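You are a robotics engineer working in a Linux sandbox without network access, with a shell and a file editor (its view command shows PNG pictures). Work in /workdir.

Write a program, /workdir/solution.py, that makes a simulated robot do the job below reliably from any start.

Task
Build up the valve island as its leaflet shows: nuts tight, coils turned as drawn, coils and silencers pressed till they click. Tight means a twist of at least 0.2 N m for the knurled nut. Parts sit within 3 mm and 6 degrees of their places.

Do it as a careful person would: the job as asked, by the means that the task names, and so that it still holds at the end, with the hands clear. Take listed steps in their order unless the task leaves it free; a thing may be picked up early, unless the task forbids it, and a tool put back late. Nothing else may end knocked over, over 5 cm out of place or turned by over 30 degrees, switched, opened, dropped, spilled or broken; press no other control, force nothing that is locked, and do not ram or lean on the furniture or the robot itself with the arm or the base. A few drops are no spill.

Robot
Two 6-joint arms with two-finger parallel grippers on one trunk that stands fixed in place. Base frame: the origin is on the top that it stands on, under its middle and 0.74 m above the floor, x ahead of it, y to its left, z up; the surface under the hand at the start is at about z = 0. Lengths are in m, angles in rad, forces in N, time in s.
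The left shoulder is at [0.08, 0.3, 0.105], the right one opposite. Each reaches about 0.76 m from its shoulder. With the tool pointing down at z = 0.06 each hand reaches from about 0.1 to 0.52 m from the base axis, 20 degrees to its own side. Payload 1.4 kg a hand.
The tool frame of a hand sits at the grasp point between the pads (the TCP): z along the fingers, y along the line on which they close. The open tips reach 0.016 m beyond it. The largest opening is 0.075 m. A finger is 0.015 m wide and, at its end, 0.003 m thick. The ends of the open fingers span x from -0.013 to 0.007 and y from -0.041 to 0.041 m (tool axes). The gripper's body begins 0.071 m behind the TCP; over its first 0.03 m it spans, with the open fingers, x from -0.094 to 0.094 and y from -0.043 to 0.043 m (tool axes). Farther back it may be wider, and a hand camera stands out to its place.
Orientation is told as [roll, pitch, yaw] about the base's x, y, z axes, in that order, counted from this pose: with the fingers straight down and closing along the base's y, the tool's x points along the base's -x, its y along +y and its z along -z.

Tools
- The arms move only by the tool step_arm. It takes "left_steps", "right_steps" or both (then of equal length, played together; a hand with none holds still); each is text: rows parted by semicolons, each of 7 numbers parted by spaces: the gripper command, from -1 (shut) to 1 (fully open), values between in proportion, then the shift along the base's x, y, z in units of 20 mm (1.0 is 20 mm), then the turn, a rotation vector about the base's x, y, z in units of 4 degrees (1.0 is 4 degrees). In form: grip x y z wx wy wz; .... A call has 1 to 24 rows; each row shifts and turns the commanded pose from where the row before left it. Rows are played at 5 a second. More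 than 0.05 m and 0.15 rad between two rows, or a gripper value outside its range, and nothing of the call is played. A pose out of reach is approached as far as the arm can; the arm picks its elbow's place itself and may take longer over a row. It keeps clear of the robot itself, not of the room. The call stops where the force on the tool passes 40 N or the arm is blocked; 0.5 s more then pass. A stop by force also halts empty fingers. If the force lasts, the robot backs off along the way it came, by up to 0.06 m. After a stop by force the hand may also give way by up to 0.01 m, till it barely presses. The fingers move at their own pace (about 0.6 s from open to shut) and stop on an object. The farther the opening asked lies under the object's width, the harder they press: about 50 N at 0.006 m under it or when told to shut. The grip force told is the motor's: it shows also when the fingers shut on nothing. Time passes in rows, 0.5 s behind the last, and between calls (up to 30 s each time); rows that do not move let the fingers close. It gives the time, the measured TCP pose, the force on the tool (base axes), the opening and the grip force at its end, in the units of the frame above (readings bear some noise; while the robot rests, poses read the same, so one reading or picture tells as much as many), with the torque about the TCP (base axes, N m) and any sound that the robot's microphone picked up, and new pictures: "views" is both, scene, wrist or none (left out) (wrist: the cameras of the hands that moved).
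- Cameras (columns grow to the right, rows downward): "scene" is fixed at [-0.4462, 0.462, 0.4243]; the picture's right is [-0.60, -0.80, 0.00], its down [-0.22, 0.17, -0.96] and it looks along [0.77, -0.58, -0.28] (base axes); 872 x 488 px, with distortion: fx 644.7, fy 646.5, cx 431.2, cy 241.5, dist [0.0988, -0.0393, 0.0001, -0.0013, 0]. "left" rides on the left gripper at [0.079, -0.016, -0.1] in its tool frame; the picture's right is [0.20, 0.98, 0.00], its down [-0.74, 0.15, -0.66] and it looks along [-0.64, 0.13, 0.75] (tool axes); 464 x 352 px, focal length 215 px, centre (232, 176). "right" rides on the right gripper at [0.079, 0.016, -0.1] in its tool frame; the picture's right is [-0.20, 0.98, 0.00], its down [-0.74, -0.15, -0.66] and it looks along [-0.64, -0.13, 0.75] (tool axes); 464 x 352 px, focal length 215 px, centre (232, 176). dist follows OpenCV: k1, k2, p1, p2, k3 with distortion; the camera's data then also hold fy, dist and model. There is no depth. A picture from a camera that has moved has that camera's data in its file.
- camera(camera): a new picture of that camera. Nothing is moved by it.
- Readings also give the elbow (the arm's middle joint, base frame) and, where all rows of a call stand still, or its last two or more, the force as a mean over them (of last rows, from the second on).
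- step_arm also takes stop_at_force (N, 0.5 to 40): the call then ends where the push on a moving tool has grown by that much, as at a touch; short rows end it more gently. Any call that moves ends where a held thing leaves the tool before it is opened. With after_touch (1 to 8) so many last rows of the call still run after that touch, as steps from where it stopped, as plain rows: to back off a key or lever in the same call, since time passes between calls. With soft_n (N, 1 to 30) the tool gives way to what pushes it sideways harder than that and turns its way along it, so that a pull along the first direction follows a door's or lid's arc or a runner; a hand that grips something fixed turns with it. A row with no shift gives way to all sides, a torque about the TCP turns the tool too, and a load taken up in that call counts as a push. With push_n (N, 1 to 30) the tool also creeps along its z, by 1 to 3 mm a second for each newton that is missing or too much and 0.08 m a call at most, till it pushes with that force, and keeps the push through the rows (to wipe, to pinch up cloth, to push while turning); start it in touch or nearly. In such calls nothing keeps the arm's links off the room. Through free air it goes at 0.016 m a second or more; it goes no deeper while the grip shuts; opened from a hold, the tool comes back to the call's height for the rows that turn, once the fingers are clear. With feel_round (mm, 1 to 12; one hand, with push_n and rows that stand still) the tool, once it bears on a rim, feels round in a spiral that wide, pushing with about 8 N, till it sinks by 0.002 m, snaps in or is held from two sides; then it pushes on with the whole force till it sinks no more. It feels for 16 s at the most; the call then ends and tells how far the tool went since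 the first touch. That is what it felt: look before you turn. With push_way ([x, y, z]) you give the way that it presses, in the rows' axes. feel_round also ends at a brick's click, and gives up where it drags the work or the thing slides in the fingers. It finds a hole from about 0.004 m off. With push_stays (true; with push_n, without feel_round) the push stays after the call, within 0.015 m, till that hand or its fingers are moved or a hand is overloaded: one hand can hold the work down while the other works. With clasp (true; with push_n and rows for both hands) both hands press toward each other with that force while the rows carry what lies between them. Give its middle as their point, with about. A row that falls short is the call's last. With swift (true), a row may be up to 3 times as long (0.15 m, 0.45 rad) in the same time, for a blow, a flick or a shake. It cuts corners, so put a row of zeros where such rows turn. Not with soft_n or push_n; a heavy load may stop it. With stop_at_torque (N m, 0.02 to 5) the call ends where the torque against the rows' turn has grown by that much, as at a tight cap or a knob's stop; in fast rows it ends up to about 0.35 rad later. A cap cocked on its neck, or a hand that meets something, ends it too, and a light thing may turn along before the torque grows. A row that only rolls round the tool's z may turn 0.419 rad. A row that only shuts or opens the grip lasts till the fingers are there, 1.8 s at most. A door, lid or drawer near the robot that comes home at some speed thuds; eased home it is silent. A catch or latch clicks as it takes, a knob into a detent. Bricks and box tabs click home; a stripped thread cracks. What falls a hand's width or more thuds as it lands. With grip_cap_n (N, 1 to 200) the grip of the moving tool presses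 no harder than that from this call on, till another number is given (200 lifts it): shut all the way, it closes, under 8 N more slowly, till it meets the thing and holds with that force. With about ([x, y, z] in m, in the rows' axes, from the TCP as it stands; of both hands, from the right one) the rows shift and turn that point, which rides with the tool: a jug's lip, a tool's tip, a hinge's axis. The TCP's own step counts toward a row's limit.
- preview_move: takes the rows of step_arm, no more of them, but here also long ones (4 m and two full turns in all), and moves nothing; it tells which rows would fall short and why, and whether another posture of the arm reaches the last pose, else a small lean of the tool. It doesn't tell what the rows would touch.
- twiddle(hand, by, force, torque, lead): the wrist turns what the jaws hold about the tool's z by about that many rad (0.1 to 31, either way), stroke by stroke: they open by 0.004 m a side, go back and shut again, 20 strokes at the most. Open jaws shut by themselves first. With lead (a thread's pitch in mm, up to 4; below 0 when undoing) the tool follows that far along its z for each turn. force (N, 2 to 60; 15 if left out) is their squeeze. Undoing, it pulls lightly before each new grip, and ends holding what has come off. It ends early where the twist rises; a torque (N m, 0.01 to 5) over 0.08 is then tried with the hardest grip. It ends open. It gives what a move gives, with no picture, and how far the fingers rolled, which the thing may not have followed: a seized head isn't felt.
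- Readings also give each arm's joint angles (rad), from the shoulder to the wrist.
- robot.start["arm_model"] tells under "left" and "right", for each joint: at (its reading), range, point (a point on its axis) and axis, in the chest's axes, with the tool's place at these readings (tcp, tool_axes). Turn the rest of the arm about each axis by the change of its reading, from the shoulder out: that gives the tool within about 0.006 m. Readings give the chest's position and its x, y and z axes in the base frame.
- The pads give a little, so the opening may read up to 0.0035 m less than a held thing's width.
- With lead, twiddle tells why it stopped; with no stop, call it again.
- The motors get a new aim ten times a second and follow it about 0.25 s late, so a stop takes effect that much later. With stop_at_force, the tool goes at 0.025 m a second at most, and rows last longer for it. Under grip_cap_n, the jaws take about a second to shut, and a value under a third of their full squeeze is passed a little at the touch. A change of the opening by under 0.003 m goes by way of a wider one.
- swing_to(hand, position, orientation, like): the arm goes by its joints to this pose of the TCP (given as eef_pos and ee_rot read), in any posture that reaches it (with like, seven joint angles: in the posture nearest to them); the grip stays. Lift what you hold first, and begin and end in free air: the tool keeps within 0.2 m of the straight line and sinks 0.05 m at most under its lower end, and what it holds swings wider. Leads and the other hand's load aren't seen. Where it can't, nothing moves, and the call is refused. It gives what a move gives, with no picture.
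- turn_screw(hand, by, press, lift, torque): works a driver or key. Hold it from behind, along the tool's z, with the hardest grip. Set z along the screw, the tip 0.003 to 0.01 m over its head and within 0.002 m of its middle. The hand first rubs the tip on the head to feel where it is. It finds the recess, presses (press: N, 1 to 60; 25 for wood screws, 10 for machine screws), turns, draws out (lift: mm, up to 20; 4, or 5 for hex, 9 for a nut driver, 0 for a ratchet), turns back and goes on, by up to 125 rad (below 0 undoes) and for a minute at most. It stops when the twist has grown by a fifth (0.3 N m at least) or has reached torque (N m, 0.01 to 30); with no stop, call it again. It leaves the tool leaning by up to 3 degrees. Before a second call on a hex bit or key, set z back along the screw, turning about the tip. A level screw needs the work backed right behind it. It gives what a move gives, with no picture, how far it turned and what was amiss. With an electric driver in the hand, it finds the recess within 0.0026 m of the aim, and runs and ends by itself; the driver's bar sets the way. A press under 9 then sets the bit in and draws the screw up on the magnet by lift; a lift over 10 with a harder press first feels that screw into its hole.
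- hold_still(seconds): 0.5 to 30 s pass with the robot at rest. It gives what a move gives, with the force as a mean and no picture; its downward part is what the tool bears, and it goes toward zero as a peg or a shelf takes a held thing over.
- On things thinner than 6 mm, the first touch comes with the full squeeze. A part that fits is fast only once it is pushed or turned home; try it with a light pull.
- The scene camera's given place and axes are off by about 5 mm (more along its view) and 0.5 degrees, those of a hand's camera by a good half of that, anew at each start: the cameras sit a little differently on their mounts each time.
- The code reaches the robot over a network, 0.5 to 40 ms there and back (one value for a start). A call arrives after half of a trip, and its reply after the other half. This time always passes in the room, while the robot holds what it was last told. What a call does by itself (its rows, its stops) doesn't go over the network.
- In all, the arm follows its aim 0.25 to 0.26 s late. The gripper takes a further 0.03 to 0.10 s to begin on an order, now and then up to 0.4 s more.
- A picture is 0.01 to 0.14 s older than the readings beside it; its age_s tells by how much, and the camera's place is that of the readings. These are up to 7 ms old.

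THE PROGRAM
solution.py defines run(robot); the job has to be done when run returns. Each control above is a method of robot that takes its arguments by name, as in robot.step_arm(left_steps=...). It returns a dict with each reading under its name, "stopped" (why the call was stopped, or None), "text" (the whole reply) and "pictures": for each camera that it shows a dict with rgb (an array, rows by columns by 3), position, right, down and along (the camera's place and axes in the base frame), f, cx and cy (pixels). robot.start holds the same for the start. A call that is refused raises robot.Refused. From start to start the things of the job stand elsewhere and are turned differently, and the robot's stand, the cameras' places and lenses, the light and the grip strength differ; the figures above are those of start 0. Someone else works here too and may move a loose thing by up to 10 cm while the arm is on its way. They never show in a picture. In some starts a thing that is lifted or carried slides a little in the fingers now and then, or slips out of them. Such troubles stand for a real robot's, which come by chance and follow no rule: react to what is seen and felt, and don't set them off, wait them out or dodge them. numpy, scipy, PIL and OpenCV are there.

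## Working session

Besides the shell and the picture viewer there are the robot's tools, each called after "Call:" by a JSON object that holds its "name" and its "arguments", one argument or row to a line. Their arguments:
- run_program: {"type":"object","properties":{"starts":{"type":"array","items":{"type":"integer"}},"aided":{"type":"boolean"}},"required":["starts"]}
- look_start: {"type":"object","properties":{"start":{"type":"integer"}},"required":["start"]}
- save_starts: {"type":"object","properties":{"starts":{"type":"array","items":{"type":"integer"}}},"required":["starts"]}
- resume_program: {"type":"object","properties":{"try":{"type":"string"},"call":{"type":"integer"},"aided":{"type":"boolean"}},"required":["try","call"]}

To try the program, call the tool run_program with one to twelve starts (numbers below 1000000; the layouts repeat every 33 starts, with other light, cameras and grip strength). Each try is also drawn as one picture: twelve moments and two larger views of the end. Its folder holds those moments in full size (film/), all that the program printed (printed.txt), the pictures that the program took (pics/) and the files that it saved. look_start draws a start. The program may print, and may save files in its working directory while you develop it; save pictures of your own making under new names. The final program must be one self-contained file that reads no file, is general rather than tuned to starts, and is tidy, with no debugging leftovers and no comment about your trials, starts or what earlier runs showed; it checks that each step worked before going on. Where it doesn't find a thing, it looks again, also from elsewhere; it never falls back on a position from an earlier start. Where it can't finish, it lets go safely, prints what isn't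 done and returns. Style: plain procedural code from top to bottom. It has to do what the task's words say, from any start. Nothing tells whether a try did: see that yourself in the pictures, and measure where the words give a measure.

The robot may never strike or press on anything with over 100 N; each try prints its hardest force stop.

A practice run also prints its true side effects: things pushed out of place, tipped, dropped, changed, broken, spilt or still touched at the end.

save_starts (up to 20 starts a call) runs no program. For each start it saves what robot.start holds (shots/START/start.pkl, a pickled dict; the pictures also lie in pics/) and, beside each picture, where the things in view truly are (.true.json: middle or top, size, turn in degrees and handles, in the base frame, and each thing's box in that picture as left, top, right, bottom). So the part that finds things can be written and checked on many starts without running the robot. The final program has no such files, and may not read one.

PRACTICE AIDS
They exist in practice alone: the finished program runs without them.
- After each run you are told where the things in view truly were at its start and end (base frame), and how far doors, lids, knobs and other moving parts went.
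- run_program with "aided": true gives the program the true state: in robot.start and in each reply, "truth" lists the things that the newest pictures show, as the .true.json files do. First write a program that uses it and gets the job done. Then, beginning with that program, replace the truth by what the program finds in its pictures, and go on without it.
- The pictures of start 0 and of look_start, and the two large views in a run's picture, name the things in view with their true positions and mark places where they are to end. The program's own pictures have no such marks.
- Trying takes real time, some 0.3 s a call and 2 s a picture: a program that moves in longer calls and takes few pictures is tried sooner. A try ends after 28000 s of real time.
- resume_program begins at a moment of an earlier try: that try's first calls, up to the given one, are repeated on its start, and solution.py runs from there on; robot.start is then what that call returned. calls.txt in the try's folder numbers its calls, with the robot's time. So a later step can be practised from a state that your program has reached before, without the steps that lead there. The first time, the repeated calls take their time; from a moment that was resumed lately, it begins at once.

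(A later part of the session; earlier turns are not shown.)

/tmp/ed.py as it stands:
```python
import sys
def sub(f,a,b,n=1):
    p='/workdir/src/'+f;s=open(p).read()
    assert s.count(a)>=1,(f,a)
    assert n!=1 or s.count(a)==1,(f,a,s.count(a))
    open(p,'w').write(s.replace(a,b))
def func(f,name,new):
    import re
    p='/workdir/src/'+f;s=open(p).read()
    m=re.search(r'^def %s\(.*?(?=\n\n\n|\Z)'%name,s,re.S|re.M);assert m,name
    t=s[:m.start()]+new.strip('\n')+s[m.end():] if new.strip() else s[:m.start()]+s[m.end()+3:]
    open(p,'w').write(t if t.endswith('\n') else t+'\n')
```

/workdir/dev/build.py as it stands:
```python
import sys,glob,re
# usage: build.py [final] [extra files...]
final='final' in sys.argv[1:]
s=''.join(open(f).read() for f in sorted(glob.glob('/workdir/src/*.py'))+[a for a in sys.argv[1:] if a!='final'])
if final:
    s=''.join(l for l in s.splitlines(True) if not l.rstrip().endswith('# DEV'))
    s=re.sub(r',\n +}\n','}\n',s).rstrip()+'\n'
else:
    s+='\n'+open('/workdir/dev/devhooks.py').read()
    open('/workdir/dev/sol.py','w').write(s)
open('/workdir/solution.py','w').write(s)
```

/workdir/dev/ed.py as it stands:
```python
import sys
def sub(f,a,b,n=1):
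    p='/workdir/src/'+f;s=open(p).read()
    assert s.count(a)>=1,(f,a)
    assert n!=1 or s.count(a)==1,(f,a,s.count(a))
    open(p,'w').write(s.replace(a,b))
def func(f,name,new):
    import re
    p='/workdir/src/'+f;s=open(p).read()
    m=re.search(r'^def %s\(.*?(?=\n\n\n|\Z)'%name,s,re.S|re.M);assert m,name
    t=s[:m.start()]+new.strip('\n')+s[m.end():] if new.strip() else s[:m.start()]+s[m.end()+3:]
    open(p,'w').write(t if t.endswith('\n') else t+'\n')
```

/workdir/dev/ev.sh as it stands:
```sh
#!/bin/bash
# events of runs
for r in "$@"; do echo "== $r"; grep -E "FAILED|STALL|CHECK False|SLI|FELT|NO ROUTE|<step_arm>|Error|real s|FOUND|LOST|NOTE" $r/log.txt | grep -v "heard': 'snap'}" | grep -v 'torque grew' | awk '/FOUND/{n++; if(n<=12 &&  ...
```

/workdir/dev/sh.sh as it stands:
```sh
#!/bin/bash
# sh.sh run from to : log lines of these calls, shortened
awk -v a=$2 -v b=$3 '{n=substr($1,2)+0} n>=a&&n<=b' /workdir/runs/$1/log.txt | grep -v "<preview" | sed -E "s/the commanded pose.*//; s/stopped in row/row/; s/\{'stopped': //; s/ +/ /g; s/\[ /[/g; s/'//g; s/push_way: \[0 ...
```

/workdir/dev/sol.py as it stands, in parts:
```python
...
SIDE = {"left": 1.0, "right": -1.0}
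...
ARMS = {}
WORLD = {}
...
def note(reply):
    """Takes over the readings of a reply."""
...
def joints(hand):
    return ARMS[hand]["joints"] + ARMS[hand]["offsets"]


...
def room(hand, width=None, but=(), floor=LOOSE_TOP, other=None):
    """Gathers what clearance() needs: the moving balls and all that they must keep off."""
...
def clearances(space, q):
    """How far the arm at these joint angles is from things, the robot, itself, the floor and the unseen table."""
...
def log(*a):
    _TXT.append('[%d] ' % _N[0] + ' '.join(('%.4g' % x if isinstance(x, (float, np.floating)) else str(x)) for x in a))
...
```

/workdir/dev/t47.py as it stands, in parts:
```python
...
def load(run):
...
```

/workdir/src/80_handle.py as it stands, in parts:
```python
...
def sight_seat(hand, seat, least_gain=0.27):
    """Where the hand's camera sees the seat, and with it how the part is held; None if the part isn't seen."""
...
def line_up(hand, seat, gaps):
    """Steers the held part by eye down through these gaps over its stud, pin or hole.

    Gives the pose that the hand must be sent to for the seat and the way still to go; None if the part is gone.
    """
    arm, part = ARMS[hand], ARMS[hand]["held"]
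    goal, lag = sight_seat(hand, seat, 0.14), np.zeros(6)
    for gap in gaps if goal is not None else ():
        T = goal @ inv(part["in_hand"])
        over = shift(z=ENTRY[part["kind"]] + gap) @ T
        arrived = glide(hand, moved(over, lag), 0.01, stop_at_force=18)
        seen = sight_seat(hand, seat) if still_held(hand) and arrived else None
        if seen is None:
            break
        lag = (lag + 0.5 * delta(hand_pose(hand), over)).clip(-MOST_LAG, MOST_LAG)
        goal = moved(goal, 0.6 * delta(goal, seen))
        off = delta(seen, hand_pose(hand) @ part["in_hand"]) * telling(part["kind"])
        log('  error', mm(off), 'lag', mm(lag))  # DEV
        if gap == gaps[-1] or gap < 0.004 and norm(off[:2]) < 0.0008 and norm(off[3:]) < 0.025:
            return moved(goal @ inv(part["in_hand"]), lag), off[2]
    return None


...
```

Call:
{"name": "run_program", "arguments": {
  "starts": [171,101,102,104,106,107,108,110],
  "aided": true
}}

```text
start 171: the program ran to its end; ended at 1473 s after 791 calls; force stops 0; side effects: none; picture: runs/038_start171/film.png
truly, at the start (base frame, m): blue valve middle [0.557, 0.264, 0.026], turned 59.0 degrees; yellow valve middle [0.694, 0.212, 0.026], turned 63.0 degrees; red valve middle [0.385, 0.187, 0.026], turned -92.0 degrees; knurled nut middle [0.272, -0.036, 0.008], turned 67.0 degrees; solenoid coil middle [0.115, -0.009, 0.013], turned -41.0 degrees; knurled nut middle [0.473, 0.197, 0.008], turned -52.0 degrees; solenoid coil middle [0.26, 0.111, 0.013], turned -21.0 degrees; knurled nut middle [0.302, 0.176, 0.008], turned 160.0 degrees; solenoid coil middle [0.241, 0.041, 0.013], turned 142.0 degrees; silencer middle [0.574, -0.034, 0.022], turned -147.0 degrees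; silencer middle [0.514, -0.066, 0.022], turned 125.0 degrees; leaflet middle [0.645, -0.267, 0.076], turned 168.0 degrees; silencer stand middle [0.655, -0.015, 0.009], turned 180.0 degrees
truly, at the end (base frame, m): blue valve middle [0.48, 0.06, 0.058], turned -180.0 degrees; yellow valve middle [0.43, 0.06, 0.058], turned 180.0 degrees; red valve middle [0.38, 0.06, 0.058], turned 180.0 degrees; knurled nut middle [0.43, 0.074, 0.068], turned 46.0 degrees; solenoid coil middle [0.429, 0.024, 0.073], turned 179.0 degrees; knurled nut middle [0.38, 0.074, 0.068], turned -83.0 degrees; solenoid coil middle [0.38, 0.024, 0.073], turned 180.0 degrees; knurled nut middle [0.48, 0.074, 0.068], turned 87.0 degrees; solenoid coil middle [0.48, 0.024, 0.073], turned 180.0 degrees; silencer middle [0.524, 0.06, 0.043], turned 133.0 degrees; silencer middle [0.336, 0.06, 0.043], turned 59.0 degrees; leaflet middle [0.645, -0.267, 0.076], turned 168.0 degrees
The valve island is built.

start 101: the program ran to its end; ended at 1181 s after 608 calls; force stops 0; side effects: none; picture: runs/038_start101/film.png
truly, at the start (base frame, m): blue valve middle [0.176, 0.43, 0.026], turned -139.0 degrees; yellow valve middle [0.428, 0.243, 0.026], turned -141.0 degrees; red valve middle [0.15, 0.553, 0.026], turned 33.0 degrees; knurled nut middle [0.289, 0.002, 0.008], turned 24.0 degrees; solenoid coil middle [0.216, 0.06, 0.013], turned -158.0 degrees; knurled nut middle [0.194, 0.239, 0.008], turned 10.0 degrees; solenoid coil middle [0.381, -0.016, 0.013], turned -70.0 degrees; knurled nut middle [0.194, 0.166, 0.008], turned 90.0 degrees; solenoid coil middle [0.06, 0.139, 0.013], turned -137.0 degrees; silencer middle [0.191, 0.352, 0.022], turned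 -76.0 degrees; silencer middle [0.407, 0.152, 0.022], turned -31.0 degrees; leaflet middle [0.605, 0.195, 0.133], turned -84.0 degrees; silencer stand middle [0.365, 0.505, 0.009], turned -90.0 degrees
truly, at the end (base frame, m): blue valve middle [0.29, 0.33, 0.058], turned -90.0 degrees; yellow valve middle [0.29, 0.28, 0.058], turned -90.0 degrees; red valve middle [0.29, 0.23, 0.058], turned -90.0 degrees; knurled nut middle [0.276, 0.28, 0.068], turned -48.0 degrees; solenoid coil middle [0.326, 0.33, 0.073], turned -90.0 degrees; knurled nut middle [0.276, 0.23, 0.068], turned 139.0 degrees; solenoid coil middle [0.326, 0.23, 0.073], turned -90.0 degrees; knurled nut middle [0.276, 0.33, 0.068], turned 140.0 degrees; solenoid coil middle [0.326, 0.28, 0.073], turned -90.0 degrees; silencer middle [0.29, 0.374, 0.043], turned -45.0 degrees; silencer middle [0.29, 0.186, 0.043], turned 140.0 degrees; silencer stand middle [0.365, 0.505, 0.009], turned -90.0 degrees; leaflet middle [0.605, 0.195, 0.133], turned -84.0 degrees
The valve island is built.

start 102: the program ran to its end; ended at 1270 s after 629 calls; force stops 0; side effects: none; picture: runs/038_start102/film.png
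truly, at the start (base frame, m): blue valve middle [0.178, 0.486, 0.026], turned -120.0 degrees; yellow valve middle [0.362, 0.498, 0.026], turned -78.0 degrees; red valve middle [0.158, 0.169, 0.026], turned 55.0 degrees; knurled nut middle [0.359, -0.222, 0.008], turned -151.0 degrees; solenoid coil middle [0.395, 0.301, 0.013], turned -162.0 degrees; knurled nut middle [0.21, -0.198, 0.008], turned -21.0 degrees; solenoid coil middle [0.113, -0.136, 0.013], turned 70.0 degrees; knurled nut middle [0.371, -0.02, 0.008], turned -53.0 degrees; solenoid coil middle [0.209, -0.117, 0.013], turned -168.0 degrees; silencer middle [0.279, 0.425, 0.022], turned 102.0 degrees; silencer middle [0.401, 0.243, 0.022], turned -159.0 degrees; silencer stand middle [0.365, 0.405, 0.009], turned -90.0 degrees; leaflet middle [0.574, 0.245, 0.133], turned -82.0 degrees; notebook middle [0.64, 0.65, 0.007], turned -82.0 degrees
truly, at the end (base frame, m): blue valve middle [0.29, 0.23, 0.058], turned -90.0 degrees; yellow valve middle [0.29, 0.18, 0.058], turned -90.0 degrees; red valve middle [0.29, 0.131, 0.058], turned -89.0 degrees; knurled nut middle [0.276, 0.13, 0.068], turned -162.0 degrees; solenoid coil middle [0.326, 0.23, 0.073], turned -90.0 degrees; knurled nut middle [0.276, 0.18, 0.068], turned 130.0 degrees; solenoid coil middle [0.326, 0.18, 0.073], turned -90.0 degrees; knurled nut middle [0.276, 0.23, 0.068], turned -156.0 degrees; solenoid coil middle [0.326, 0.131, 0.073], turned -90.0 degrees; silencer middle [0.29, 0.274, 0.043], turned -179.0 degrees; silencer middle [0.29, 0.086, 0.043], turned -29.0 degrees; silencer stand middle [0.365, 0.405, 0.009], turned -90.0 degrees; leaflet middle [0.574, 0.245, 0.133], turned -82.0 degrees
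The valve island is built.

start 104: the program ran to its end; ended at 1228 s after 612 calls; force stops 0; side effects: none; picture: runs/038_start104/film.png
truly, at the start (base frame, m): blue valve middle [0.299, 0.205, 0.026], turned -109.0 degrees; yellow valve middle [0.259, 0.141, 0.026], turned 92.0 degrees; red valve middle [0.122, 0.089, 0.026], turned -61.0 degrees; knurled nut middle [0.187, -0.223, 0.008], turned 78.0 degrees; solenoid coil middle [0.24, -0.353, 0.013], turned -173.0 degrees; knurled nut middle [0.442, -0.287, 0.008], turned 107.0 degrees; solenoid coil middle [0.126, -0.11, 0.013], turned 13.0 degrees; knurled nut middle [0.353, -0.324, 0.008], turned 153.0 degrees; solenoid coil middle [0.269, -0.521, 0.013], turned 30.0 degrees; silencer middle [0.186, -0.129, 0.022], turned -21.0 degrees; silencer stand middle [0.365, 0.105, 0.009], turned -90.0 degrees; notebook middle [0.64, 0.35, 0.007], turned -82.0 degrees; leaflet middle [0.604, -0.053, 0.133], turned -92.0 degrees
truly, at the end (base frame, m): blue valve middle [0.29, -0.069, 0.058], turned -89.0 degrees; yellow valve middle [0.29, -0.12, 0.058], turned -90.0 degrees; red valve middle [0.29, -0.17, 0.058], turned -90.0 degrees; knurled nut middle [0.276, -0.12, 0.068], turned 171.0 degrees; solenoid coil middle [0.326, -0.069, 0.073], turned -90.0 degrees; knurled nut middle [0.276, -0.17, 0.068], turned -36.0 degrees; solenoid coil middle [0.326, -0.12, 0.073], turned -90.0 degrees; knurled nut middle [0.276, -0.07, 0.068], turned 23.0 degrees; solenoid coil middle [0.326, -0.17, 0.073], turned -89.0 degrees; silencer middle [0.29, -0.214, 0.043], turned -143.0 degrees; silencer middle [0.29, -0.026, 0.043], turned 59.0 degrees; silencer stand middle [0.365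, 0.105, 0.009], turned -90.0 degrees; leaflet middle [0.604, -0.053, 0.133], turned -92.0 degrees; notebook middle [0.64, 0.35, 0.007], turned -82.0 degrees
The valve island is built.

start 106: the program ran to its end; ended at 1234 s after 629 calls; force stops 0; side effects: none; picture: runs/038_start106/film.png
truly, at the start (base frame, m): blue valve middle [0.067, 0.464, 0.026], turned 38.0 degrees; red valve middle [0.388, 0.285, 0.026], turned 19.0 degrees; knurled nut middle [0.39, 0.189, 0.008], turned 46.0 degrees; solenoid coil middle [0.377, -0.047, 0.013], turned -67.0 degrees; knurled nut middle [0.238, -0.142, 0.008], turned 114.0 degrees; solenoid coil middle [0.375, 0.064, 0.013], turned -73.0 degrees; knurled nut middle [0.183, -0.097, 0.008], turned -51.0 degrees; solenoid coil middle [0.08, 0.087, 0.013], turned 30.0 degrees; silencer middle [0.158, 0.366, 0.022], turned 108.0 degrees; silencer middle [0.292, 0.382, 0.022], turned 38.0 degrees; leaflet middle [0.552, 0.288, 0.133], turned -93.0 degrees; silencer stand middle [0.315, 0.455, 0.009], turned -90.0 degrees
truly, at the end (base frame, m): blue valve middle [0.24, 0.28, 0.058], turned -90.0 degrees; yellow valve middle [0.24, 0.23, 0.058], turned -90.0 degrees; red valve middle [0.24, 0.18, 0.058], turned -90.0 degrees; knurled nut middle [0.226, 0.28, 0.068], turned 122.0 degrees; solenoid coil middle [0.276, 0.23, 0.073], turned -91.0 degrees; knurled nut middle [0.226, 0.18, 0.068], turned 23.0 degrees; solenoid coil middle [0.276, 0.28, 0.073], turned -90.0 degrees; knurled nut middle [0.226, 0.23, 0.068], turned 78.0 degrees; solenoid coil middle [0.276, 0.18, 0.073], turned -90.0 degrees; silencer middle [0.24, 0.136, 0.043], turned -63.0 degrees; silencer middle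 [0.24, 0.324, 0.043], turned -23.0 degrees; silencer stand middle [0.315, 0.455, 0.009], turned -90.0 degrees; leaflet middle [0.552, 0.288, 0.133], turned -93.0 degrees
The valve island is built.

start 107: the program ran to its end; ended at 1397 s after 930 calls; force stops 0; side effects: none; picture: runs/038_start107/film.png
truly, at the start (base frame, m): blue valve middle [0.158, 0.617, 0.026], turned 59.0 degrees; yellow valve middle [0.282, 0.649, 0.026], turned 160.0 degrees; red valve middle [0.139, 0.531, 0.026], turned -102.0 degrees; knurled nut middle [0.244, -0.041, 0.008], turned -102.0 degrees; solenoid coil middle [0.114, 0.184, 0.013], turned 136.0 degrees; knurled nut middle [0.244, -0.092, 0.008], turned -64.0 degrees; solenoid coil middle [0.178, -0.085, 0.013], turned -83.0 degrees; knurled nut middle [0.364, 0.3, 0.008], turned -144.0 degrees; solenoid coil middle [0.316, -0.035, 0.013], turned 130.0 degrees; silencer middle [0.123, 0.345, 0.022], turned -140.0 degrees; silencer middle [0.19, 0.388, 0.022], turned -92.0 degrees; leaflet middle [0.586, 0.319, 0.133], turned -103.0 degrees; silencer stand middle [0.365, 0.505, 0.009], turned -90.0 degrees
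truly, at the end (base frame, m): blue valve middle [0.29, 0.33, 0.058], turned -90.0 degrees; yellow valve middle [0.29, 0.28, 0.058], turned -90.0 degrees; red valve middle [0.29, 0.23, 0.058], turned -90.0 degrees; knurled nut middle [0.276, 0.28, 0.068], turned -173.0 degrees; solenoid coil middle [0.326, 0.23, 0.073], turned -90.0 degrees; knurled nut middle [0.276, 0.23, 0.068], turned -115.0 degrees; solenoid coil middle [0.326, 0.33, 0.073], turned -91.0 degrees; knurled nut middle [0.276, 0.33, 0.068], turned -156.0 degrees; solenoid coil middle [0.326, 0.28, 0.073], turned -90.0 degrees; silencer middle [0.29, 0.186, 0.043], turned 8.0 degrees; silencer middle [0.29, 0.374, 0.043], turned -63.0 degrees; silencer stand middle [0.365, 0.505, 0.009], turned -90.0 degrees; leaflet middle [0.586, 0.319, 0.133], turned -103.0 degrees
The valve island is built.

start 108: the program ran to its end; ended at 1309 s after 724 calls; force stops 0; side effects: none; picture: runs/038_start108/film.png
truly, at the start (base frame, m): blue valve middle [0.267, 0.205, 0.026], turned -99.0 degrees; yellow valve middle [0.195, 0.296, 0.026], turned 73.0 degrees; red valve middle [0.394, 0.347, 0.026], turned 171.0 degrees; knurled nut middle [0.379, -0.11, 0.008], turned -50.0 degrees; solenoid coil middle [0.401, -0.181, 0.013], turned -57.0 degrees; knurled nut middle [0.232, -0.239, 0.008], turned -76.0 degrees; solenoid coil middle [0.173, -0.199, 0.013], turned 64.0 degrees; knurled nut middle [0.063, -0.168, 0.008], turned 7.0 degrees; solenoid coil middle [0.191, -0.413, 0.013], turned -109.0 degrees; silencer middle [0.175, 0.041, 0.022], turned 65.0 degrees; silencer middle [0.476, 0.231, 0.022], turned -29.0 degrees; silencer stand middle [0.365, 0.205, 0.009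], turned -90.0 degrees; leaflet middle [0.591, -0.126, 0.133], turned -97.0 degrees; notebook middle [0.64, 0.45, 0.007], turned -82.0 degrees
truly, at the end (base frame, m): blue valve middle [0.29, 0.03, 0.058], turned -90.0 degrees; yellow valve middle [0.29, -0.02, 0.058], turned -91.0 degrees; red valve middle [0.29, -0.07, 0.058], turned -90.0 degrees; knurled nut middle [0.276, -0.02, 0.068], turned 148.0 degrees; solenoid coil middle [0.326, 0.03, 0.073], turned -90.0 degrees; knurled nut middle [0.276, 0.03, 0.068], turned 41.0 degrees; solenoid coil middle [0.326, -0.021, 0.073], turned -90.0 degrees; knurled nut middle [0.276, -0.07, 0.068], turned 86.0 degrees; solenoid coil middle [0.326, -0.07, 0.073], turned -90.0 degrees; silencer middle [0.29, 0.074, 0.043], turned 85.0 degrees; silencer middle [0.29, -0.114, 0.043], turned -59.0 degrees; silencer stand middle [0.365, 0.205, 0.009], turned -90.0 degrees; leaflet middle [0.591, -0.126, 0.133], turned -97.0 degrees
The valve island is built.

start 110: the program ran to its end; ended at 1286 s after 609 calls; force stops 0; side effects: none; picture: runs/038_start110/film.png
truly, at the start (base frame, m): blue valve middle [0.417, -0.053, 0.026], turned -142.0 degrees; yellow valve middle [0.266, 0.22, 0.026], turned -60.0 degrees; red valve middle [0.117, -0.031, 0.026], turned 48.0 degrees; knurled nut middle [0.396, -0.196, 0.008], turned 85.0 degrees; solenoid coil middle [0.299, -0.222, 0.013], turned 112.0 degrees; knurled nut middle [0.188, -0.398, 0.008], turned -76.0 degrees; solenoid coil middle [0.183, -0.177, 0.013], turned -84.0 degrees; knurled nut middle [0.427, -0.287, 0.008], turned -21.0 degrees; solenoid coil middle [0.47, -0.184, 0.013], turned -78.0 degrees; silencer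 middle [0.415, 0.125, 0.022], turned -7.0 degrees; silencer middle [0.303, 0.323, 0.022], turned -1.0 degrees; silencer stand middle [0.365, 0.205, 0.009], turned -90.0 degrees; leaflet middle [0.586, 0.094, 0.133], turned -87.0 degrees; notebook middle [0.64, 0.45, 0.007], turned -82.0 degrees
truly, at the end (base frame, m): blue valve middle [0.29, 0.03, 0.058], turned -90.0 degrees; yellow valve middle [0.29, -0.02, 0.058], turned -90.0 degrees; red valve middle [0.29, -0.07, 0.058], turned -91.0 degrees; knurled nut middle [0.276, -0.07, 0.068], turned -51.0 degrees; solenoid coil middle [0.326, -0.071, 0.073], turned -90.0 degrees; knurled nut middle [0.276, 0.03, 0.068], turned 123.0 degrees; solenoid coil middle [0.326, 0.03, 0.073], turned -90.0 degrees; knurled nut middle [0.276, -0.02, 0.068], turned 18.0 degrees; solenoid coil middle [0.326, -0.02, 0.073], turned -90.0 degrees; silencer middle [0.29, -0.114, 0.043], turned 104.0 degrees; silencer middle [0.29, 0.074, 0.043], turned -42.0 degrees; silencer stand middle [0.365, 0.205, 0.009], turned -90.0 degrees; leaflet middle [0.586, 0.094, 0.133], turned -87.0 degrees
The valve island is built.
```

```bash
cd /workdir; N=10 dev/ev.sh runs/038_start* | grep -v "real s" | cut -c1-130; grep -h eased runs/038_*/log.txt | awk '{print $3,$NF}' | tr '\n' ' '
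```

```text
== runs/038_start101
[607] NOTE inspected 1 5 []
== runs/038_start102
[628] NOTE inspected 2 5 []
== runs/038_start104
[611] NOTE inspected 3 5 []
== runs/038_start106
[628] NOTE inspected 1 5 []
== runs/038_start107
[890]   SLID from 0.2903
[896]   STALL [-2.4  0.1  6.8 -0.4  1.4 -0.6] [-2.38 -0.43  3.11]
[899]   SLID from 0.6714
[909]   SLID from 0.5385
[910]    <step_arm> {'stopped': "stopped in row 6 (left hand): the force on the tool changed by as much as was asked; the commande
[911]   STALL [-1.8  0.9 12.9  0.9  2.9 -1.4] [ 1.3   0.28 -2.  ]
[929] NOTE inspected 2 5 []
== runs/038_start108
[498]    <step_arm> {'right hand out of reach, approached as far as the arm can': "row 4 (row 4: the arm would meet the robot's bo
[723] NOTE inspected 2 5 []
== runs/038_start110
[268]   PICK FAILED
[272] FOUND grey nut [ 432.39 -127.16    8.4 ] tilt 0.02425 6.409 0.9516
[608] NOTE inspected 3 5 []
== runs/038_start171
[781]    <step_arm> {'hardest press of base, trunk or arm so far': '42 N'}
[782]    <step_arm> {'hardest press of base, trunk or arm so far': '42 N'}
[783]    <step_arm> {'hardest press of base, trunk or arm so far': '42 N'}
[785]    <step_arm> {'hardest press of base, trunk or arm so far': '42 N'}
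[786]    <step_arm> {'hardest press of base, trunk or arm so far': '42 N'}
[787]    <step_arm> {'hardest press of base, trunk or arm so far': '42 N'}
[789]    <step_arm> {'hardest press of base, trunk or arm so far': '42 N'}
[790] NOTE inspected 2 5 []
[791]    <step_arm> {'hardest press of base, trunk or arm so far': '42 N'}
-1.344 3.8] -1.503 9.3] -0.9786 6.5] 0.4407 5.2] 0.0756 3.4] -2.258 ] -1.461 5.8] -1.281 4.7] -0.6879 6.3] -0.009381 7.8] -1.4 8.6] -2.365 7.8] -1.908 3.8] -2.205 6.7] -1.369 5.4] -1.778 7.6] -0.7519 8.7] -0.8368 3.5] -0.3009 4.6] 2.341 3.7] -1.837 4.6] -1.472 5.4] -1.543 4.6] -1.002 5.2] -0.1281 3.7] -1.85 8.1] -2.243 6.7] -2.064 5.6] -0.5356 4.5] -1.681 4.8] -2.37 10.3] -2.172 ] -1.89 ] -1.149 6.6] 1.002 6.3] -2.991 5.3] -3.161 4.4] -2.251 5.3] -2.241 2.8] -6.031 6.8] 
```

```bash
cd /workdir; grep MOVE runs/038_start171/log.txt | tail -3 | cut -c1-150; W=190 dev/sh.sh 038_start171 778 783 | grep -v "island\|held\|hardest"; cat > dev/t48.py <<'E'
import pickle,numpy as np
import sol
from sol import *
np.set_printoptions(precision=3,suppress=True,linewidth=200)
st,L,A,W,S=pickle.load(open('/workdir/runs/038_start171/log.pkl','rb'))
A,W=pickle.loads(S[max(S)]); ARMS.update(A); WORLD.update(W)
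R={n:r for n,_,_,r in L if 'left_eef_pos' in r}
for n in range(777,783):
  if n in R:
    note(R[n])
    for h in SIDE: print(n,h,joints(h),(clearances(room(h,floor=0),joints(h))*1e3).round())
print(R[781]['text'][-400:])
E
cd dev; OMP_NUM_THREADS=1 timeout 100 python3 t48.py; grep -l "hardest press" ../runs/*/log.txt
```

```text
[709] MOVE silencer left cost 3.617 last False from [514.31 -64.22  21.37] to [ 270. -100.    0.] w 0.036 lean -21.47
[736] MOVE silencer right cost 16.3 last False from [281.47 -75.37   8.71] to [ 354.27 -221.45   10.81] w 0.028 lean -0.1383
[755] MOVE silencer left cost 10.98 last True from [ 350.   -200.      8.95] to [340.49  58.96  21.01] w 0.028 lean -44.87
[778] play left 7 {stop_at_force: 12} lag [-1.7 -0.2 1. 0. 0.5 -0.3] F [-0.5 -3.8 -1.3] T [0.03 -0.07 0. ] w 0.0145 52.5
[778] lowered 2.869 4
[779] play left 6 {push_n: 18, } lag [4.6 -2.4 -6.5 1.3 4.9 -1.3] F [-10.4 0.2 12.1] T [-0.11 0.1 -0.01] w 0.0145 51.3
[779] pushed -6.838 5 [-10.4 0.2 12.1]
[780] play left 8 {push_n: 4, } lag [-0.5 0.6 0.5 -0.1 -0.4 0.2] F [-9.2 -0.9 6.8] T [0. -0.2 0.03] w 0.0145 51.7
[780] eased -6.031 5 [-9.2 -0.9 6.8]
[781] play left 1 {} lag [2.3 -1.9 -2. -1. -1.5 0.2] F [-2.7 -0.5 8.6] T [-0.72 0.75 -0.42] w 0.0281 0.1
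[782] play left 3 {} lag [13.3 -1.8 -5.7 -0.8 -4.4 0.9] F [0. -0.6 -0.4] T [0.01 -0.05 -0.03] w 0.0286 0
[783] play left 2 {} lag [6.7 -0.4 -2.5 -0.5 -2.1 0.4] F [0.7 2.6 -1.4] T [-0.02 0. -0.03] w 0.0286 0.1
778 left [-1.235  0.505  1.867  1.036  0.951 -1.254] [ 16. 110.  61.  24. 174.]
778 right [ 0.003 -0.402  1.755  1.395  0.001 -0.001] [175. 144.  39. 202.  96.]
779 left [-1.244  0.555  1.898  0.99   1.029 -1.239] [  4.  99.  64.   5. 184.]
779 right [ 0.003 -0.402  1.755  1.395  0.001 -0.001] [175. 153.  39. 202.  96.]
780 left [-1.243  0.551  1.893  0.995  1.021 -1.238] [  5. 100.  64.   7. 184.]
780 right [ 0.003 -0.402  1.755  1.395  0.001 -0.001] [175. 151.  39. 202.  96.]
781 left [-1.236  0.55   1.889  1.001  0.991 -1.239] [  3. 103.  63.   6. 184.]
781 right [ 0.003 -0.402  1.755  1.395  0.001 -0.001] [175. 150.  39. 202.  96.]
782 left [-1.229  0.499  1.875  1.022  0.917 -1.262] [ 12. 111.  61.  22. 174.]
782 right [ 0.003 -0.402  1.755  1.395  0.001 -0.001] [175. 145.  39. 202.  96.]
3, 0.0]
right_width: 0.0286
right_grasp_force: 0.0
right_joint angles: [-0.003, -0.407, 0.0, 1.759, 1.361, 1.517, 0.045]
right_elbow: [-0.0241, -0.2999, 0.3471]
left joints allow a turn about the tool's z of: [0.873, -3.316]
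chest position: [0.0002, 0.0002, 0.105]
chest axes: [[1.0, 0.0, 0.0001], [0.0, 1.0, 0.0], [-0.0001, 0.0, 1.0]]
hardest press of base, trunk or arm so far: 42 N
stops so far: 2
../runs/010_start6/log.txt
../runs/038_start171/log.txt
```

```bash
cd /workdir; python3 dev/build.py final; wc -l solution.py; awk 'length>120' solution.py | head; grep -n "DEV\|log(\|show(\|snap()\|truth\|open(\|pickle\|imwrite\|sleep" solution.py | head; head -40 solution.py; grep -n "#" solution.py | grep -v "# ------" | head -20; python3 - <<'E'
import ast,re,collections
s=open('solution.py').read(); t=ast.parse(s)
names=collections.Counter(n.id for n in ast.walk(t) if isinstance(n,ast.Name) and isinstance(n.ctx,ast.Load))
for n in t.body:
    if isinstance(n,ast.FunctionDef):
        if not names[n.name] and n.name!='run': print('unused',n.name)
        st={x.id for x in ast.walk(n) if isinstance(x,ast.Name) and isinstance(x.ctx,ast.Store)}|{a.arg for a in n.args.args}
        ld={x.id for x in ast.walk(n) if isinstance(x,ast.Name) and isinstance(x.ctx,ast.Load)}
        if st-ld-{'_'}: print('unused local',n.name,st-ld-{'_'})
    elif isinstance(n,ast.Assign):
        for x in ast.walk(n.targets[0]):
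            if isinstance(x,ast.Name) and not names[x.id]: print('unused',x.id)
E
```

```text
2232 solution.py
885:    level = np.log(cv2.GaussianBlur(np.asarray(rgb, np.float32), (0, 0), 0.9) + 6)
"""Builds up the valve island: valves, knurled nuts, coils, silencers.

Frames: a hand's frame has x away from its camera, y along the closing line and z up the fingers. A part's
frame lies in its underside, with x toward the valve's pin or the coil's plug. The manifold's frame lies in
the middle of its top, with x toward its back. Shapes are written in mm, everything else is in m and rad.
"""
import functools
import itertools
import re

import cv2
import numpy as np
from scipy.optimize import least_squares
from scipy.spatial import ConvexHull
from scipy.spatial.distance import cdist
from scipy.spatial.transform import Rotation

SIDE = {"left": 1.0, "right": -1.0}
OTHER = {"left": "right", "right": "left"}
BASES = {hand: np.array([0.06, 0.3 * side, 0.105]) for hand, side in SIDE.items()}
OPEN = 0.075
JOINT_LOW = np.array([-2.2, -0.85, 0.45, -1.535, -1.535, -2.059])
JOINT_HIGH = np.array([2.2, 2.059, 3.054, 1.535, 1.535, 2.059])
DRAWN_BACK = np.array([0.0, -0.4, 1.75, 1.4, 0.0, 0.0])


# ---------------------------------------------------------------- frames and kinematics

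def rx(a):
    c, s = np.cos(a), np.sin(a)
    return np.array([[1, 0, 0], [0, c, -s], [0, s, c]])


def ry(a):
    c, s = np.cos(a), np.sin(a)
    return np.array([[c, 0, s], [0, 1, 0], [-s, 0, c]])


def rz(a):
    c, s = np.cos(a), np.sin(a)
211:# Corners of the two fingers of the left hand as (x, distance from the pad, z); the right hand is its mirror.
unused local line_up {'arm'}
```

```bash
cd /workdir/dev; cat > e1.py <<'E'
from ed import *
sub('80_handle.py','''    arm, part = ARMS[hand], ARMS[hand]["held"]
    goal, lag = sight_seat(hand, seat, 0.14), np.zeros(6)''','''    part, goal, lag = ARMS[hand]["held"], sight_seat(hand, seat, 0.14), np.zeros(6)''')
E
python3 e1.py; python3 build.py final; cd ..; cp solution.py /tmp/final_v1.py; md5sum solution.py
```

```text
66ba0721f31b1805aa1c0dbd664814c6  solution.py
```

Call:
{"name": "run_program", "arguments": {
  "starts": [20,21,22,23,24,25,26,27,28,29],
  "aided": false
}}

```text
start 20: the program ran to its end; ended at 1277 s after 619 calls; force stops 0; side effects: none; picture: runs/039_start20/film.png
truly, at the start (base frame, m): blue valve middle [0.402, 0.314, 0.026], turned 13.0 degrees; yellow valve middle [0.123, 0.19, 0.026], turned 39.0 degrees; red valve middle [0.232, 0.255, 0.026], turned 10.0 degrees; knurled nut middle [0.157, 0.018, 0.008], turned -22.0 degrees; solenoid coil middle [0.173, 0.093, 0.013], turned -128.0 degrees; knurled nut middle [0.15, -0.104, 0.008], turned -143.0 degrees; solenoid coil middle [0.327, -0.429, 0.013], turned -126.0 degrees; knurled nut middle [0.227, -0.242, 0.008], turned 135.0 degrees; solenoid coil middle [0.372, -0.192, 0.013], turned 104.0 degrees; silencer middle [0.417, 0.032, 0.022], turned 89.0 degrees; silencer stand middle [0.365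, 0.205, 0.009], turned -90.0 degrees; leaflet middle [0.597, 0.07, 0.133], turned -89.0 degrees; notebook middle [0.64, 0.45, 0.007], turned -82.0 degrees
truly, at the end (base frame, m): blue valve middle [0.29, 0.03, 0.058], turned -90.0 degrees; red valve middle [0.29, -0.07, 0.058], turned -90.0 degrees; knurled nut middle [0.276, 0.03, 0.068], turned -42.0 degrees; solenoid coil middle [0.326, 0.03, 0.073], turned -90.0 degrees; solenoid coil middle [0.326, -0.02, 0.073], turned -90.0 degrees; solenoid coil middle [0.326, -0.07, 0.073], turned -90.0 degrees; silencer middle [0.29, -0.114, 0.043], turned -61.0 degrees; silencer middle [0.29, 0.074, 0.043], turned 78.0 degrees; silencer stand middle [0.365, 0.205, 0.009], turned -90.0 degrees; leaflet middle [0.597, 0.07, 0.133], turned -89.0 degrees
The valve island is built.

start 21: the program ran to its end; ended at 1262 s after 728 calls; force stops 0; side effects: none; picture: runs/039_start21/film.png
truly, at the start (base frame, m): blue valve middle [0.248, 0.179, 0.026], turned 82.0 degrees; yellow valve middle [0.151, -0.059, 0.026], turned -25.0 degrees; red valve middle [0.218, 0.318, 0.026], turned 96.0 degrees; knurled nut middle [0.261, -0.375, 0.008], turned -13.0 degrees; solenoid coil middle [0.415, -0.104, 0.013], turned -39.0 degrees; knurled nut middle [0.422, -0.21, 0.008], turned 136.0 degrees; solenoid coil middle [0.085, -0.159, 0.013], turned 112.0 degrees; solenoid coil middle [0.195, -0.369, 0.013], turned -36.0 degrees; silencer middle [0.075, 0.031, 0.022], turned -90.0 degrees; silencer middle [0.361, 0.248, 0.022], turned -64.0 degrees; leaflet middle [0.596, -0.201, 0.133], turned -94.0 degrees; silencer stand middle [0.365, 0.105, 0.009], turned -90.0 degrees; notebook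 middle [0.64, 0.35, 0.007], turned -82.0 degrees
truly, at the end (base frame, m): blue valve middle [0.29, -0.07, 0.058], turned -90.0 degrees; yellow valve middle [0.29, -0.12, 0.058], turned -90.0 degrees; red valve middle [0.29, -0.17, 0.058], turned -90.0 degrees; knurled nut middle [0.276, -0.07, 0.068], turned 137.0 degrees; solenoid coil middle [0.326, -0.07, 0.073], turned -90.0 degrees; knurled nut middle [0.276, -0.12, 0.068], turned -25.0 degrees; solenoid coil middle [0.326, -0.17, 0.073], turned -90.0 degrees; knurled nut middle [0.276, -0.17, 0.068], turned -143.0 degrees; solenoid coil middle [0.326, -0.12, 0.073], turned -90.0 degrees; silencer middle [0.29, -0.214, 0.043], turned -171.0 degrees; silencer middle [0.29, -0.026, 0.043], turned -104.0 degrees; silencer stand middle [0.365, 0.105, 0.009], turned -90.0 degrees; leaflet middle [0.596, -0.201, 0.133], turned -94.0 degrees
The valve island is built.

start 22: the program ran to its end; ended at 1462 s after 718 calls; force stops 0; side effects: none; picture: runs/039_start22/film.png
truly, at the start (base frame, m): blue valve middle [0.232, 0.119, 0.026], turned -74.0 degrees; yellow valve middle [0.355, 0.224, 0.026], turned 102.0 degrees; red valve middle [0.109, -0.078, 0.026], turned 111.0 degrees; knurled nut middle [0.207, -0.461, 0.008], turned -113.0 degrees; solenoid coil middle [0.402, -0.186, 0.013], turned 61.0 degrees; knurled nut middle [0.319, -0.426, 0.008], turned -74.0 degrees; solenoid coil middle [0.436, -0.119, 0.013], turned 109.0 degrees; knurled nut middle [0.297, -0.53, 0.008], turned -101.0 degrees; solenoid coil middle [0.413, -0.31, 0.013], turned -149.0 degrees; silencer middle [0.382, 0.0, 0.022], turned -90.0 degrees; silencer middle [0.165, 0.016, 0.022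], turned -145.0 degrees; silencer stand middle [0.365, 0.105, 0.009], turned -90.0 degrees; leaflet middle [0.613, -0.155, 0.133], turned -91.0 degrees; notebook middle [0.64, 0.35, 0.007], turned -82.0 degrees
truly, at the end (base frame, m): blue valve middle [0.29, -0.07, 0.058], turned -90.0 degrees; yellow valve middle [0.29, -0.12, 0.058], turned -90.0 degrees; red valve middle [0.29, -0.17, 0.058], turned -90.0 degrees; knurled nut middle [0.276, -0.07, 0.068], turned 30.0 degrees; solenoid coil middle [0.326, -0.12, 0.073], turned -90.0 degrees; knurled nut middle [0.276, -0.12, 0.068], turned 163.0 degrees; solenoid coil middle [0.326, -0.17, 0.073], turned -90.0 degrees; knurled nut middle [0.276, -0.17, 0.068], turned -12.0 degrees; solenoid coil middle [0.326, -0.07, 0.073], turned -90.0 degrees; silencer middle [0.29, -0.214, 0.043], turned 61.0 degrees; silencer middle [0.29, -0.026, 0.043], turned 25.0 degrees; silencer stand middle [0.365, 0.105, 0.009], turned -90.0 degrees; leaflet middle [0.613, -0.155, 0.133], turned -91.0 degrees; notebook middle [0.64, 0.35, 0.007], turned -82.0 degrees
The valve island is built.

start 23: the program ran to its end; ended at 1312 s after 779 calls; force stops 0; side effects: none; picture: runs/039_start23/film.png
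truly, at the start (base frame, m): blue valve middle [0.256, 0.501, 0.026], turned -70.0 degrees; yellow valve middle [0.456, 0.424, 0.026], turned 76.0 degrees; red valve middle [0.416, 0.213, 0.026], turned 6.0 degrees; knurled nut middle [0.404, 0.029, 0.008], turned -176.0 degrees; solenoid coil middle [0.187, -0.183, 0.013], turned -30.0 degrees; knurled nut middle [0.184, 0.066, 0.008], turned -58.0 degrees; solenoid coil middle [0.152, -0.068, 0.013], turned 0.0 degrees; knurled nut middle [0.449, -0.172, 0.008], turned 168.0 degrees; solenoid coil middle [0.153, 0.208, 0.013], turned 157.0 degrees; silencer middle [0.423, 0.314, 0.022], turned -83.0 degrees; silencer middle [0.352, 0.536, 0.022], turned 113.0 degrees; silencer stand middle [0.365, 0.405, 0.009], turned -90.0 degrees; leaflet middle [0.614, 0.16, 0.133], turned -97.0 degrees; notebook middle [0.64, 0.65, 0.007], turned -82.0 degrees
truly, at the end (base frame, m): blue valve middle [0.29, 0.23, 0.058], turned -90.0 degrees; yellow valve middle [0.29, 0.18, 0.058], turned -90.0 degrees; red valve middle [0.29, 0.13, 0.058], turned -90.0 degrees; knurled nut middle [0.276, 0.18, 0.068], turned -48.0 degrees; solenoid coil middle [0.326, 0.13, 0.073], turned -90.0 degrees; knurled nut middle [0.276, 0.23, 0.068], turned -132.0 degrees; solenoid coil middle [0.326, 0.18, 0.073], turned -91.0 degrees; knurled nut middle [0.276, 0.13, 0.068], turned -158.0 degrees; solenoid coil middle [0.326, 0.23, 0.073], turned -90.0 degrees; silencer middle [0.29, 0.274, 0.043], turned -153.0 degrees; silencer middle [0.29, 0.086, 0.043], turned 32.0 degrees; silencer stand middle [0.365, 0.405, 0.009], turned -90.0 degrees; leaflet middle [0.614, 0.16, 0.133], turned -97.0 degrees
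The valve island is built.

start 24: the program ran to its end; ended at 1261 s after 632 calls; force stops 0; side effects: none; picture: runs/039_start24/film.png
truly, at the start (base frame, m): blue valve middle [0.06, 0.497, 0.026], turned 9.0 degrees; yellow valve middle [0.289, 0.496, 0.026], turned 94.0 degrees; red valve middle [0.217, 0.574, 0.026], turned -33.0 degrees; knurled nut middle [0.396, 0.233, 0.008], turned -54.0 degrees; solenoid coil middle [0.088, -0.098, 0.013], turned 143.0 degrees; knurled nut middle [0.171, 0.045, 0.008], turned 156.0 degrees; solenoid coil middle [0.425, -0.007, 0.013], turned -156.0 degrees; knurled nut middle [0.189, 0.201, 0.008], turned 58.0 degrees; solenoid coil middle [0.408, 0.136, 0.013], turned 106.0 degrees; silencer middle [0.13, 0.336, 0.022], turned 140.0 degrees; silencer middle [0.274, 0.368, 0.022], turned -137.0 degrees; silencer stand middle [0.365, 0.405, 0.009], turned -90.0 degrees; leaflet middle [0.569, 0.133, 0.133], turned -90.0 degrees; notebook middle [0.64, 0.65, 0.007], turned -82.0 degrees
truly, at the end (base frame, m): blue valve middle [0.29, 0.23, 0.058], turned -90.0 degrees; yellow valve middle [0.29, 0.18, 0.058], turned -90.0 degrees; red valve middle [0.29, 0.13, 0.058], turned -90.0 degrees; knurled nut middle [0.276, 0.13, 0.068], turned -128.0 degrees; solenoid coil middle [0.326, 0.23, 0.073], turned -90.0 degrees; knurled nut middle [0.276, 0.23, 0.068], turned 103.0 degrees; solenoid coil middle [0.326, 0.18, 0.073], turned -90.0 degrees; knurled nut middle [0.276, 0.18, 0.068], turned 157.0 degrees; solenoid coil middle [0.326, 0.13, 0.073], turned -90.0 degrees; silencer middle [0.29, 0.086, 0.043], turned -80.0 degrees; silencer middle [0.29, 0.274, 0.043], turned -157.0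 degrees; silencer stand middle [0.365, 0.405, 0.009], turned -90.0 degrees; leaflet middle [0.569, 0.133, 0.133], turned -90.0 degrees
The valve island is built.

start 25: the program ran to its end; ended at 1386 s after 684 calls; force stops 0; side effects: none; picture: runs/039_start25/film.png
truly, at the start (base frame, m): blue valve middle [0.231, -0.111, 0.026], turned 64.0 degrees; yellow valve middle [0.144, 0.127, 0.026], turned -157.0 degrees; red valve middle [0.234, 0.426, 0.026], turned 73.0 degrees; knurled nut middle [0.382, -0.133, 0.008], turned 56.0 degrees; solenoid coil middle [0.301, -0.37, 0.013], turned 144.0 degrees; knurled nut middle [0.114, -0.149, 0.008], turned 56.0 degrees; solenoid coil middle [0.409, -0.24, 0.013], turned -92.0 degrees; knurled nut middle [0.195, -0.186, 0.008], turned -105.0 degrees; solenoid coil middle [0.41, 0.005, 0.013], turned 144.0 degrees; silencer middle [0.244, 0.29, 0.022], turned -93.0 degrees; silencer middle [0.437, 0.324, 0.022], turned -162.0 degrees; silencer stand middle [0.365, 0.305, 0.009], turned -90.0 degrees; leaflet middle [0.605, 0.009, 0.133], turned -83.0 degrees; notebook middle [0.64, 0.55, 0.007], turned -82.0 degrees
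truly, at the end (base frame, m): blue valve middle [0.29, 0.13, 0.058], turned -90.0 degrees; yellow valve middle [0.29, 0.08, 0.058], turned -90.0 degrees; red valve middle [0.29, 0.03, 0.058], turned -90.0 degrees; knurled nut middle [0.276, 0.03, 0.068], turned 42.0 degrees; solenoid coil middle [0.326, 0.031, 0.073], turned -90.0 degrees; knurled nut middle [0.276, 0.13, 0.068], turned 43.0 degrees; solenoid coil middle [0.326, 0.081, 0.073], turned -90.0 degrees; knurled nut middle [0.276, 0.08, 0.068], turned 112.0 degrees; solenoid coil middle [0.326, 0.13, 0.073], turned -90.0 degrees; silencer middle [0.29, 0.174, 0.043], turned -78.0 degrees; silencer middle [0.29, -0.014, 0.043], turned -41.0 degrees; silencer stand middle [0.365, 0.305, 0.009], turned -90.0 degrees
The valve island is built.

start 26: the program ran to its end; ended at 1279 s after 638 calls; force stops 0; side effects: none; picture: runs/039_start26/film.png
truly, at the start (base frame, m): blue valve middle [0.115, -0.036, 0.026], turned 14.0 degrees; yellow valve middle [0.41, 0.284, 0.026], turned -43.0 degrees; red valve middle [0.151, 0.169, 0.026], turned -125.0 degrees; knurled nut middle [0.185, -0.332, 0.008], turned -179.0 degrees; solenoid coil middle [0.142, -0.199, 0.013], turned -88.0 degrees; knurled nut middle [0.404, -0.449, 0.008], turned 51.0 degrees; solenoid coil middle [0.429, -0.221, 0.013], turned 83.0 degrees; knurled nut middle [0.257, -0.254, 0.008], turned -121.0 degrees; solenoid coil middle [0.354, -0.384, 0.013], turned 109.0 degrees; silencer middle [0.437, -0.124, 0.022], turned 13.0 degrees; silencer middle [0.211, -0.057, 0.022], turned 92.0 degrees; silencer stand middle [0.365, 0.155, 0.009], turned -90.0 degrees; notebook middle [0.64, 0.4, 0.007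], turned -82.0 degrees; leaflet middle [0.596, -0.072, 0.133], turned -86.0 degrees
truly, at the end (base frame, m): blue valve middle [0.29, -0.02, 0.058], turned -90.0 degrees; yellow valve middle [0.29, -0.07, 0.058], turned -90.0 degrees; red valve middle [0.29, -0.12, 0.058], turned -90.0 degrees; knurled nut middle [0.276, -0.12, 0.068], turned 177.0 degrees; solenoid coil middle [0.326, -0.02, 0.073], turned -90.0 degrees; knurled nut middle [0.276, -0.07, 0.068], turned 109.0 degrees; solenoid coil middle [0.326, -0.12, 0.073], turned -90.0 degrees; knurled nut middle [0.276, -0.02, 0.068], turned 8.0 degrees; solenoid coil middle [0.326, -0.07, 0.073], turned -90.0 degrees; silencer middle [0.29, 0.024, 0.043], turned 23.0 degrees; silencer middle [0.29, -0.164, 0.043], turned -147.0 degrees; silencer stand middle [0.365, 0.155, 0.009], turned -90.0 degrees; leaflet middle [0.596, -0.072, 0.133], turned -86.0 degrees
The valve island is built.

start 27: the program ran to its end; ended at 1232 s after 610 calls; force stops 0; side effects: none; picture: runs/039_start27/film.png
truly, at the start (base frame, m): blue valve middle [0.116, -0.027, 0.026], turned -141.0 degrees; yellow valve middle [0.165, 0.148, 0.026], turned -37.0 degrees; red valve middle [0.342, 0.333, 0.026], turned 146.0 degrees; knurled nut middle [0.373, -0.174, 0.008], turned 178.0 degrees; solenoid coil middle [0.473, -0.368, 0.013], turned -5.0 degrees; knurled nut middle [0.148, -0.31, 0.008], turned -96.0 degrees; solenoid coil middle [0.389, -0.393, 0.013], turned 152.0 degrees; knurled nut middle [0.362, -0.321, 0.008], turned -84.0 degrees; silencer middle [0.418, 0.203, 0.022], turned -39.0 degrees; silencer middle [0.186, -0.023, 0.022], turned 161.0 degrees; silencer stand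 middle [0.365, 0.155, 0.009], turned -90.0 degrees; notebook middle [0.64, 0.4, 0.007], turned -82.0 degrees; leaflet middle [0.59, -0.048, 0.133], turned -88.0 degrees
truly, at the end (base frame, m): blue valve middle [0.29, -0.02, 0.058], turned -90.0 degrees; yellow valve middle [0.29, -0.07, 0.058], turned -90.0 degrees; red valve middle [0.29, -0.12, 0.058], turned -90.0 degrees; knurled nut middle [0.276, -0.07, 0.068], turned -30.0 degrees; solenoid coil middle [0.326, -0.07, 0.073], turned -90.0 degrees; knurled nut middle [0.276, -0.12, 0.068], turned -142.0 degrees; knurled nut middle [0.276, -0.02, 0.068], turned -40.0 degrees; solenoid coil middle [0.326, -0.12, 0.073], turned -90.0 degrees; silencer middle [0.29, -0.164, 0.043], turned -107.0 degrees; silencer middle [0.29, 0.024, 0.043], turned 11.0 degrees; silencer stand middle [0.365, 0.155, 0.009], turned -90.0 degrees; leaflet middle [0.59, -0.048, 0.133], turned -88.0 degrees
The valve island is built.

start 28: the program ran to its end; ended at 1214 s after 643 calls; force stops 0; side effects: none; picture: runs/039_start28/film.png
truly, at the start (base frame, m): blue valve middle [0.405, 0.459, 0.026], turned 59.0 degrees; yellow valve middle [0.17, 0.417, 0.026], turned -47.0 degrees; red valve middle [0.151, 0.192, 0.026], turned 168.0 degrees; knurled nut middle [0.345, -0.121, 0.008], turned -136.0 degrees; solenoid coil middle [0.144, 0.045, 0.013], turned -1.0 degrees; knurled nut middle [0.195, 0.016, 0.008], turned -77.0 degrees; solenoid coil middle [0.396, 0.027, 0.013], turned 157.0 degrees; knurled nut middle [0.17, 0.112, 0.008], turned 55.0 degrees; solenoid coil middle [0.048, -0.106, 0.013], turned 63.0 degrees; silencer middle [0.354, 0.388, 0.022], turned 7.0 degrees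; silencer middle [0.275, 0.247, 0.022], turned 16.0 degrees; silencer stand middle [0.365, 0.305, 0.009], turned -90.0 degrees; leaflet middle [0.558, 0.095, 0.133], turned -89.0 degrees; notebook middle [0.64, 0.55, 0.007], turned -82.0 degrees
truly, at the end (base frame, m): blue valve middle [0.29, 0.13, 0.058], turned -90.0 degrees; yellow valve middle [0.29, 0.08, 0.058], turned -90.0 degrees; red valve middle [0.29, 0.03, 0.058], turned -90.0 degrees; knurled nut middle [0.276, 0.03, 0.068], turned 62.0 degrees; solenoid coil middle [0.326, 0.081, 0.073], turned -90.0 degrees; knurled nut middle [0.276, 0.08, 0.068], turned -135.0 degrees; solenoid coil middle [0.326, 0.131, 0.073], turned -90.0 degrees; knurled nut middle [0.276, 0.13, 0.068], turned 154.0 degrees; solenoid coil middle [0.326, 0.03, 0.073], turned -89.0 degrees; silencer middle [0.29, -0.014, 0.043], turned 118.0 degrees; silencer middle [0.29, 0.174, 0.043], turned 107.0 degrees; silencer stand middle [0.365, 0.305, 0.009], turned -90.0 degrees; leaflet middle [0.558, 0.095, 0.133], turned -89.0 degrees
The valve island is built.

start 29: the program ran to its end; ended at 1318 s after 661 calls; force stops 0; side effects: none; picture: runs/039_start29/film.png
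truly, at the start (base frame, m): blue valve middle [0.348, 0.318, 0.026], turned 147.0 degrees; yellow valve middle [0.047, 0.124, 0.026], turned -29.0 degrees; red valve middle [0.166, 0.181, 0.026], turned 159.0 degrees; knurled nut middle [0.406, -0.167, 0.008], turned 16.0 degrees; solenoid coil middle [0.37, -0.078, 0.013], turned 123.0 degrees; knurled nut middle [0.33, -0.219, 0.008], turned 73.0 degrees; solenoid coil middle [0.282, -0.371, 0.013], turned -61.0 degrees; knurled nut middle [0.082, -0.445, 0.008], turned -51.0 degrees; solenoid coil middle [0.117, -0.154, 0.013], turned -79.0 degrees; silencer middle [0.332, -0.018, 0.009], turned 79.0 degrees; silencer middle [0.08, 0.047, 0.022], turned -155.0 degrees; silencer stand middle [0.315, 0.155, 0.009], turned -90.0 degrees; notebook middle [0.59, 0.4, 0.007], turned -82.0 degrees; leaflet middle [0.564, -0.089, 0.133], turned -97.0 degrees
truly, at the end (base frame, m): blue valve middle [0.24, -0.02, 0.058], turned -91.0 degrees; yellow valve middle [0.24, -0.07, 0.058], turned -90.0 degrees; red valve middle [0.24, -0.12, 0.058], turned -90.0 degrees; solenoid coil middle [0.276, -0.12, 0.073], turned -90.0 degrees; knurled nut middle [0.226, -0.02, 0.068], turned 104.0 degrees; solenoid coil middle [0.276, -0.021, 0.073], turned -90.0 degrees; knurled nut middle [0.226, -0.07, 0.068], turned -155.0 degrees; solenoid coil middle [0.276, -0.07, 0.073], turned -90.0 degrees; silencer middle [0.24, 0.024, 0.043], turned -106.0 degrees; silencer stand middle [0.315, 0.155, 0.009], turned -90.0 degrees; leaflet middle [0.564, -0.089, 0.133], turned -97.0 degrees; notebook middle [0.59, 0.4, 0.007], turned -82.0 degrees
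The valve island is built.
```

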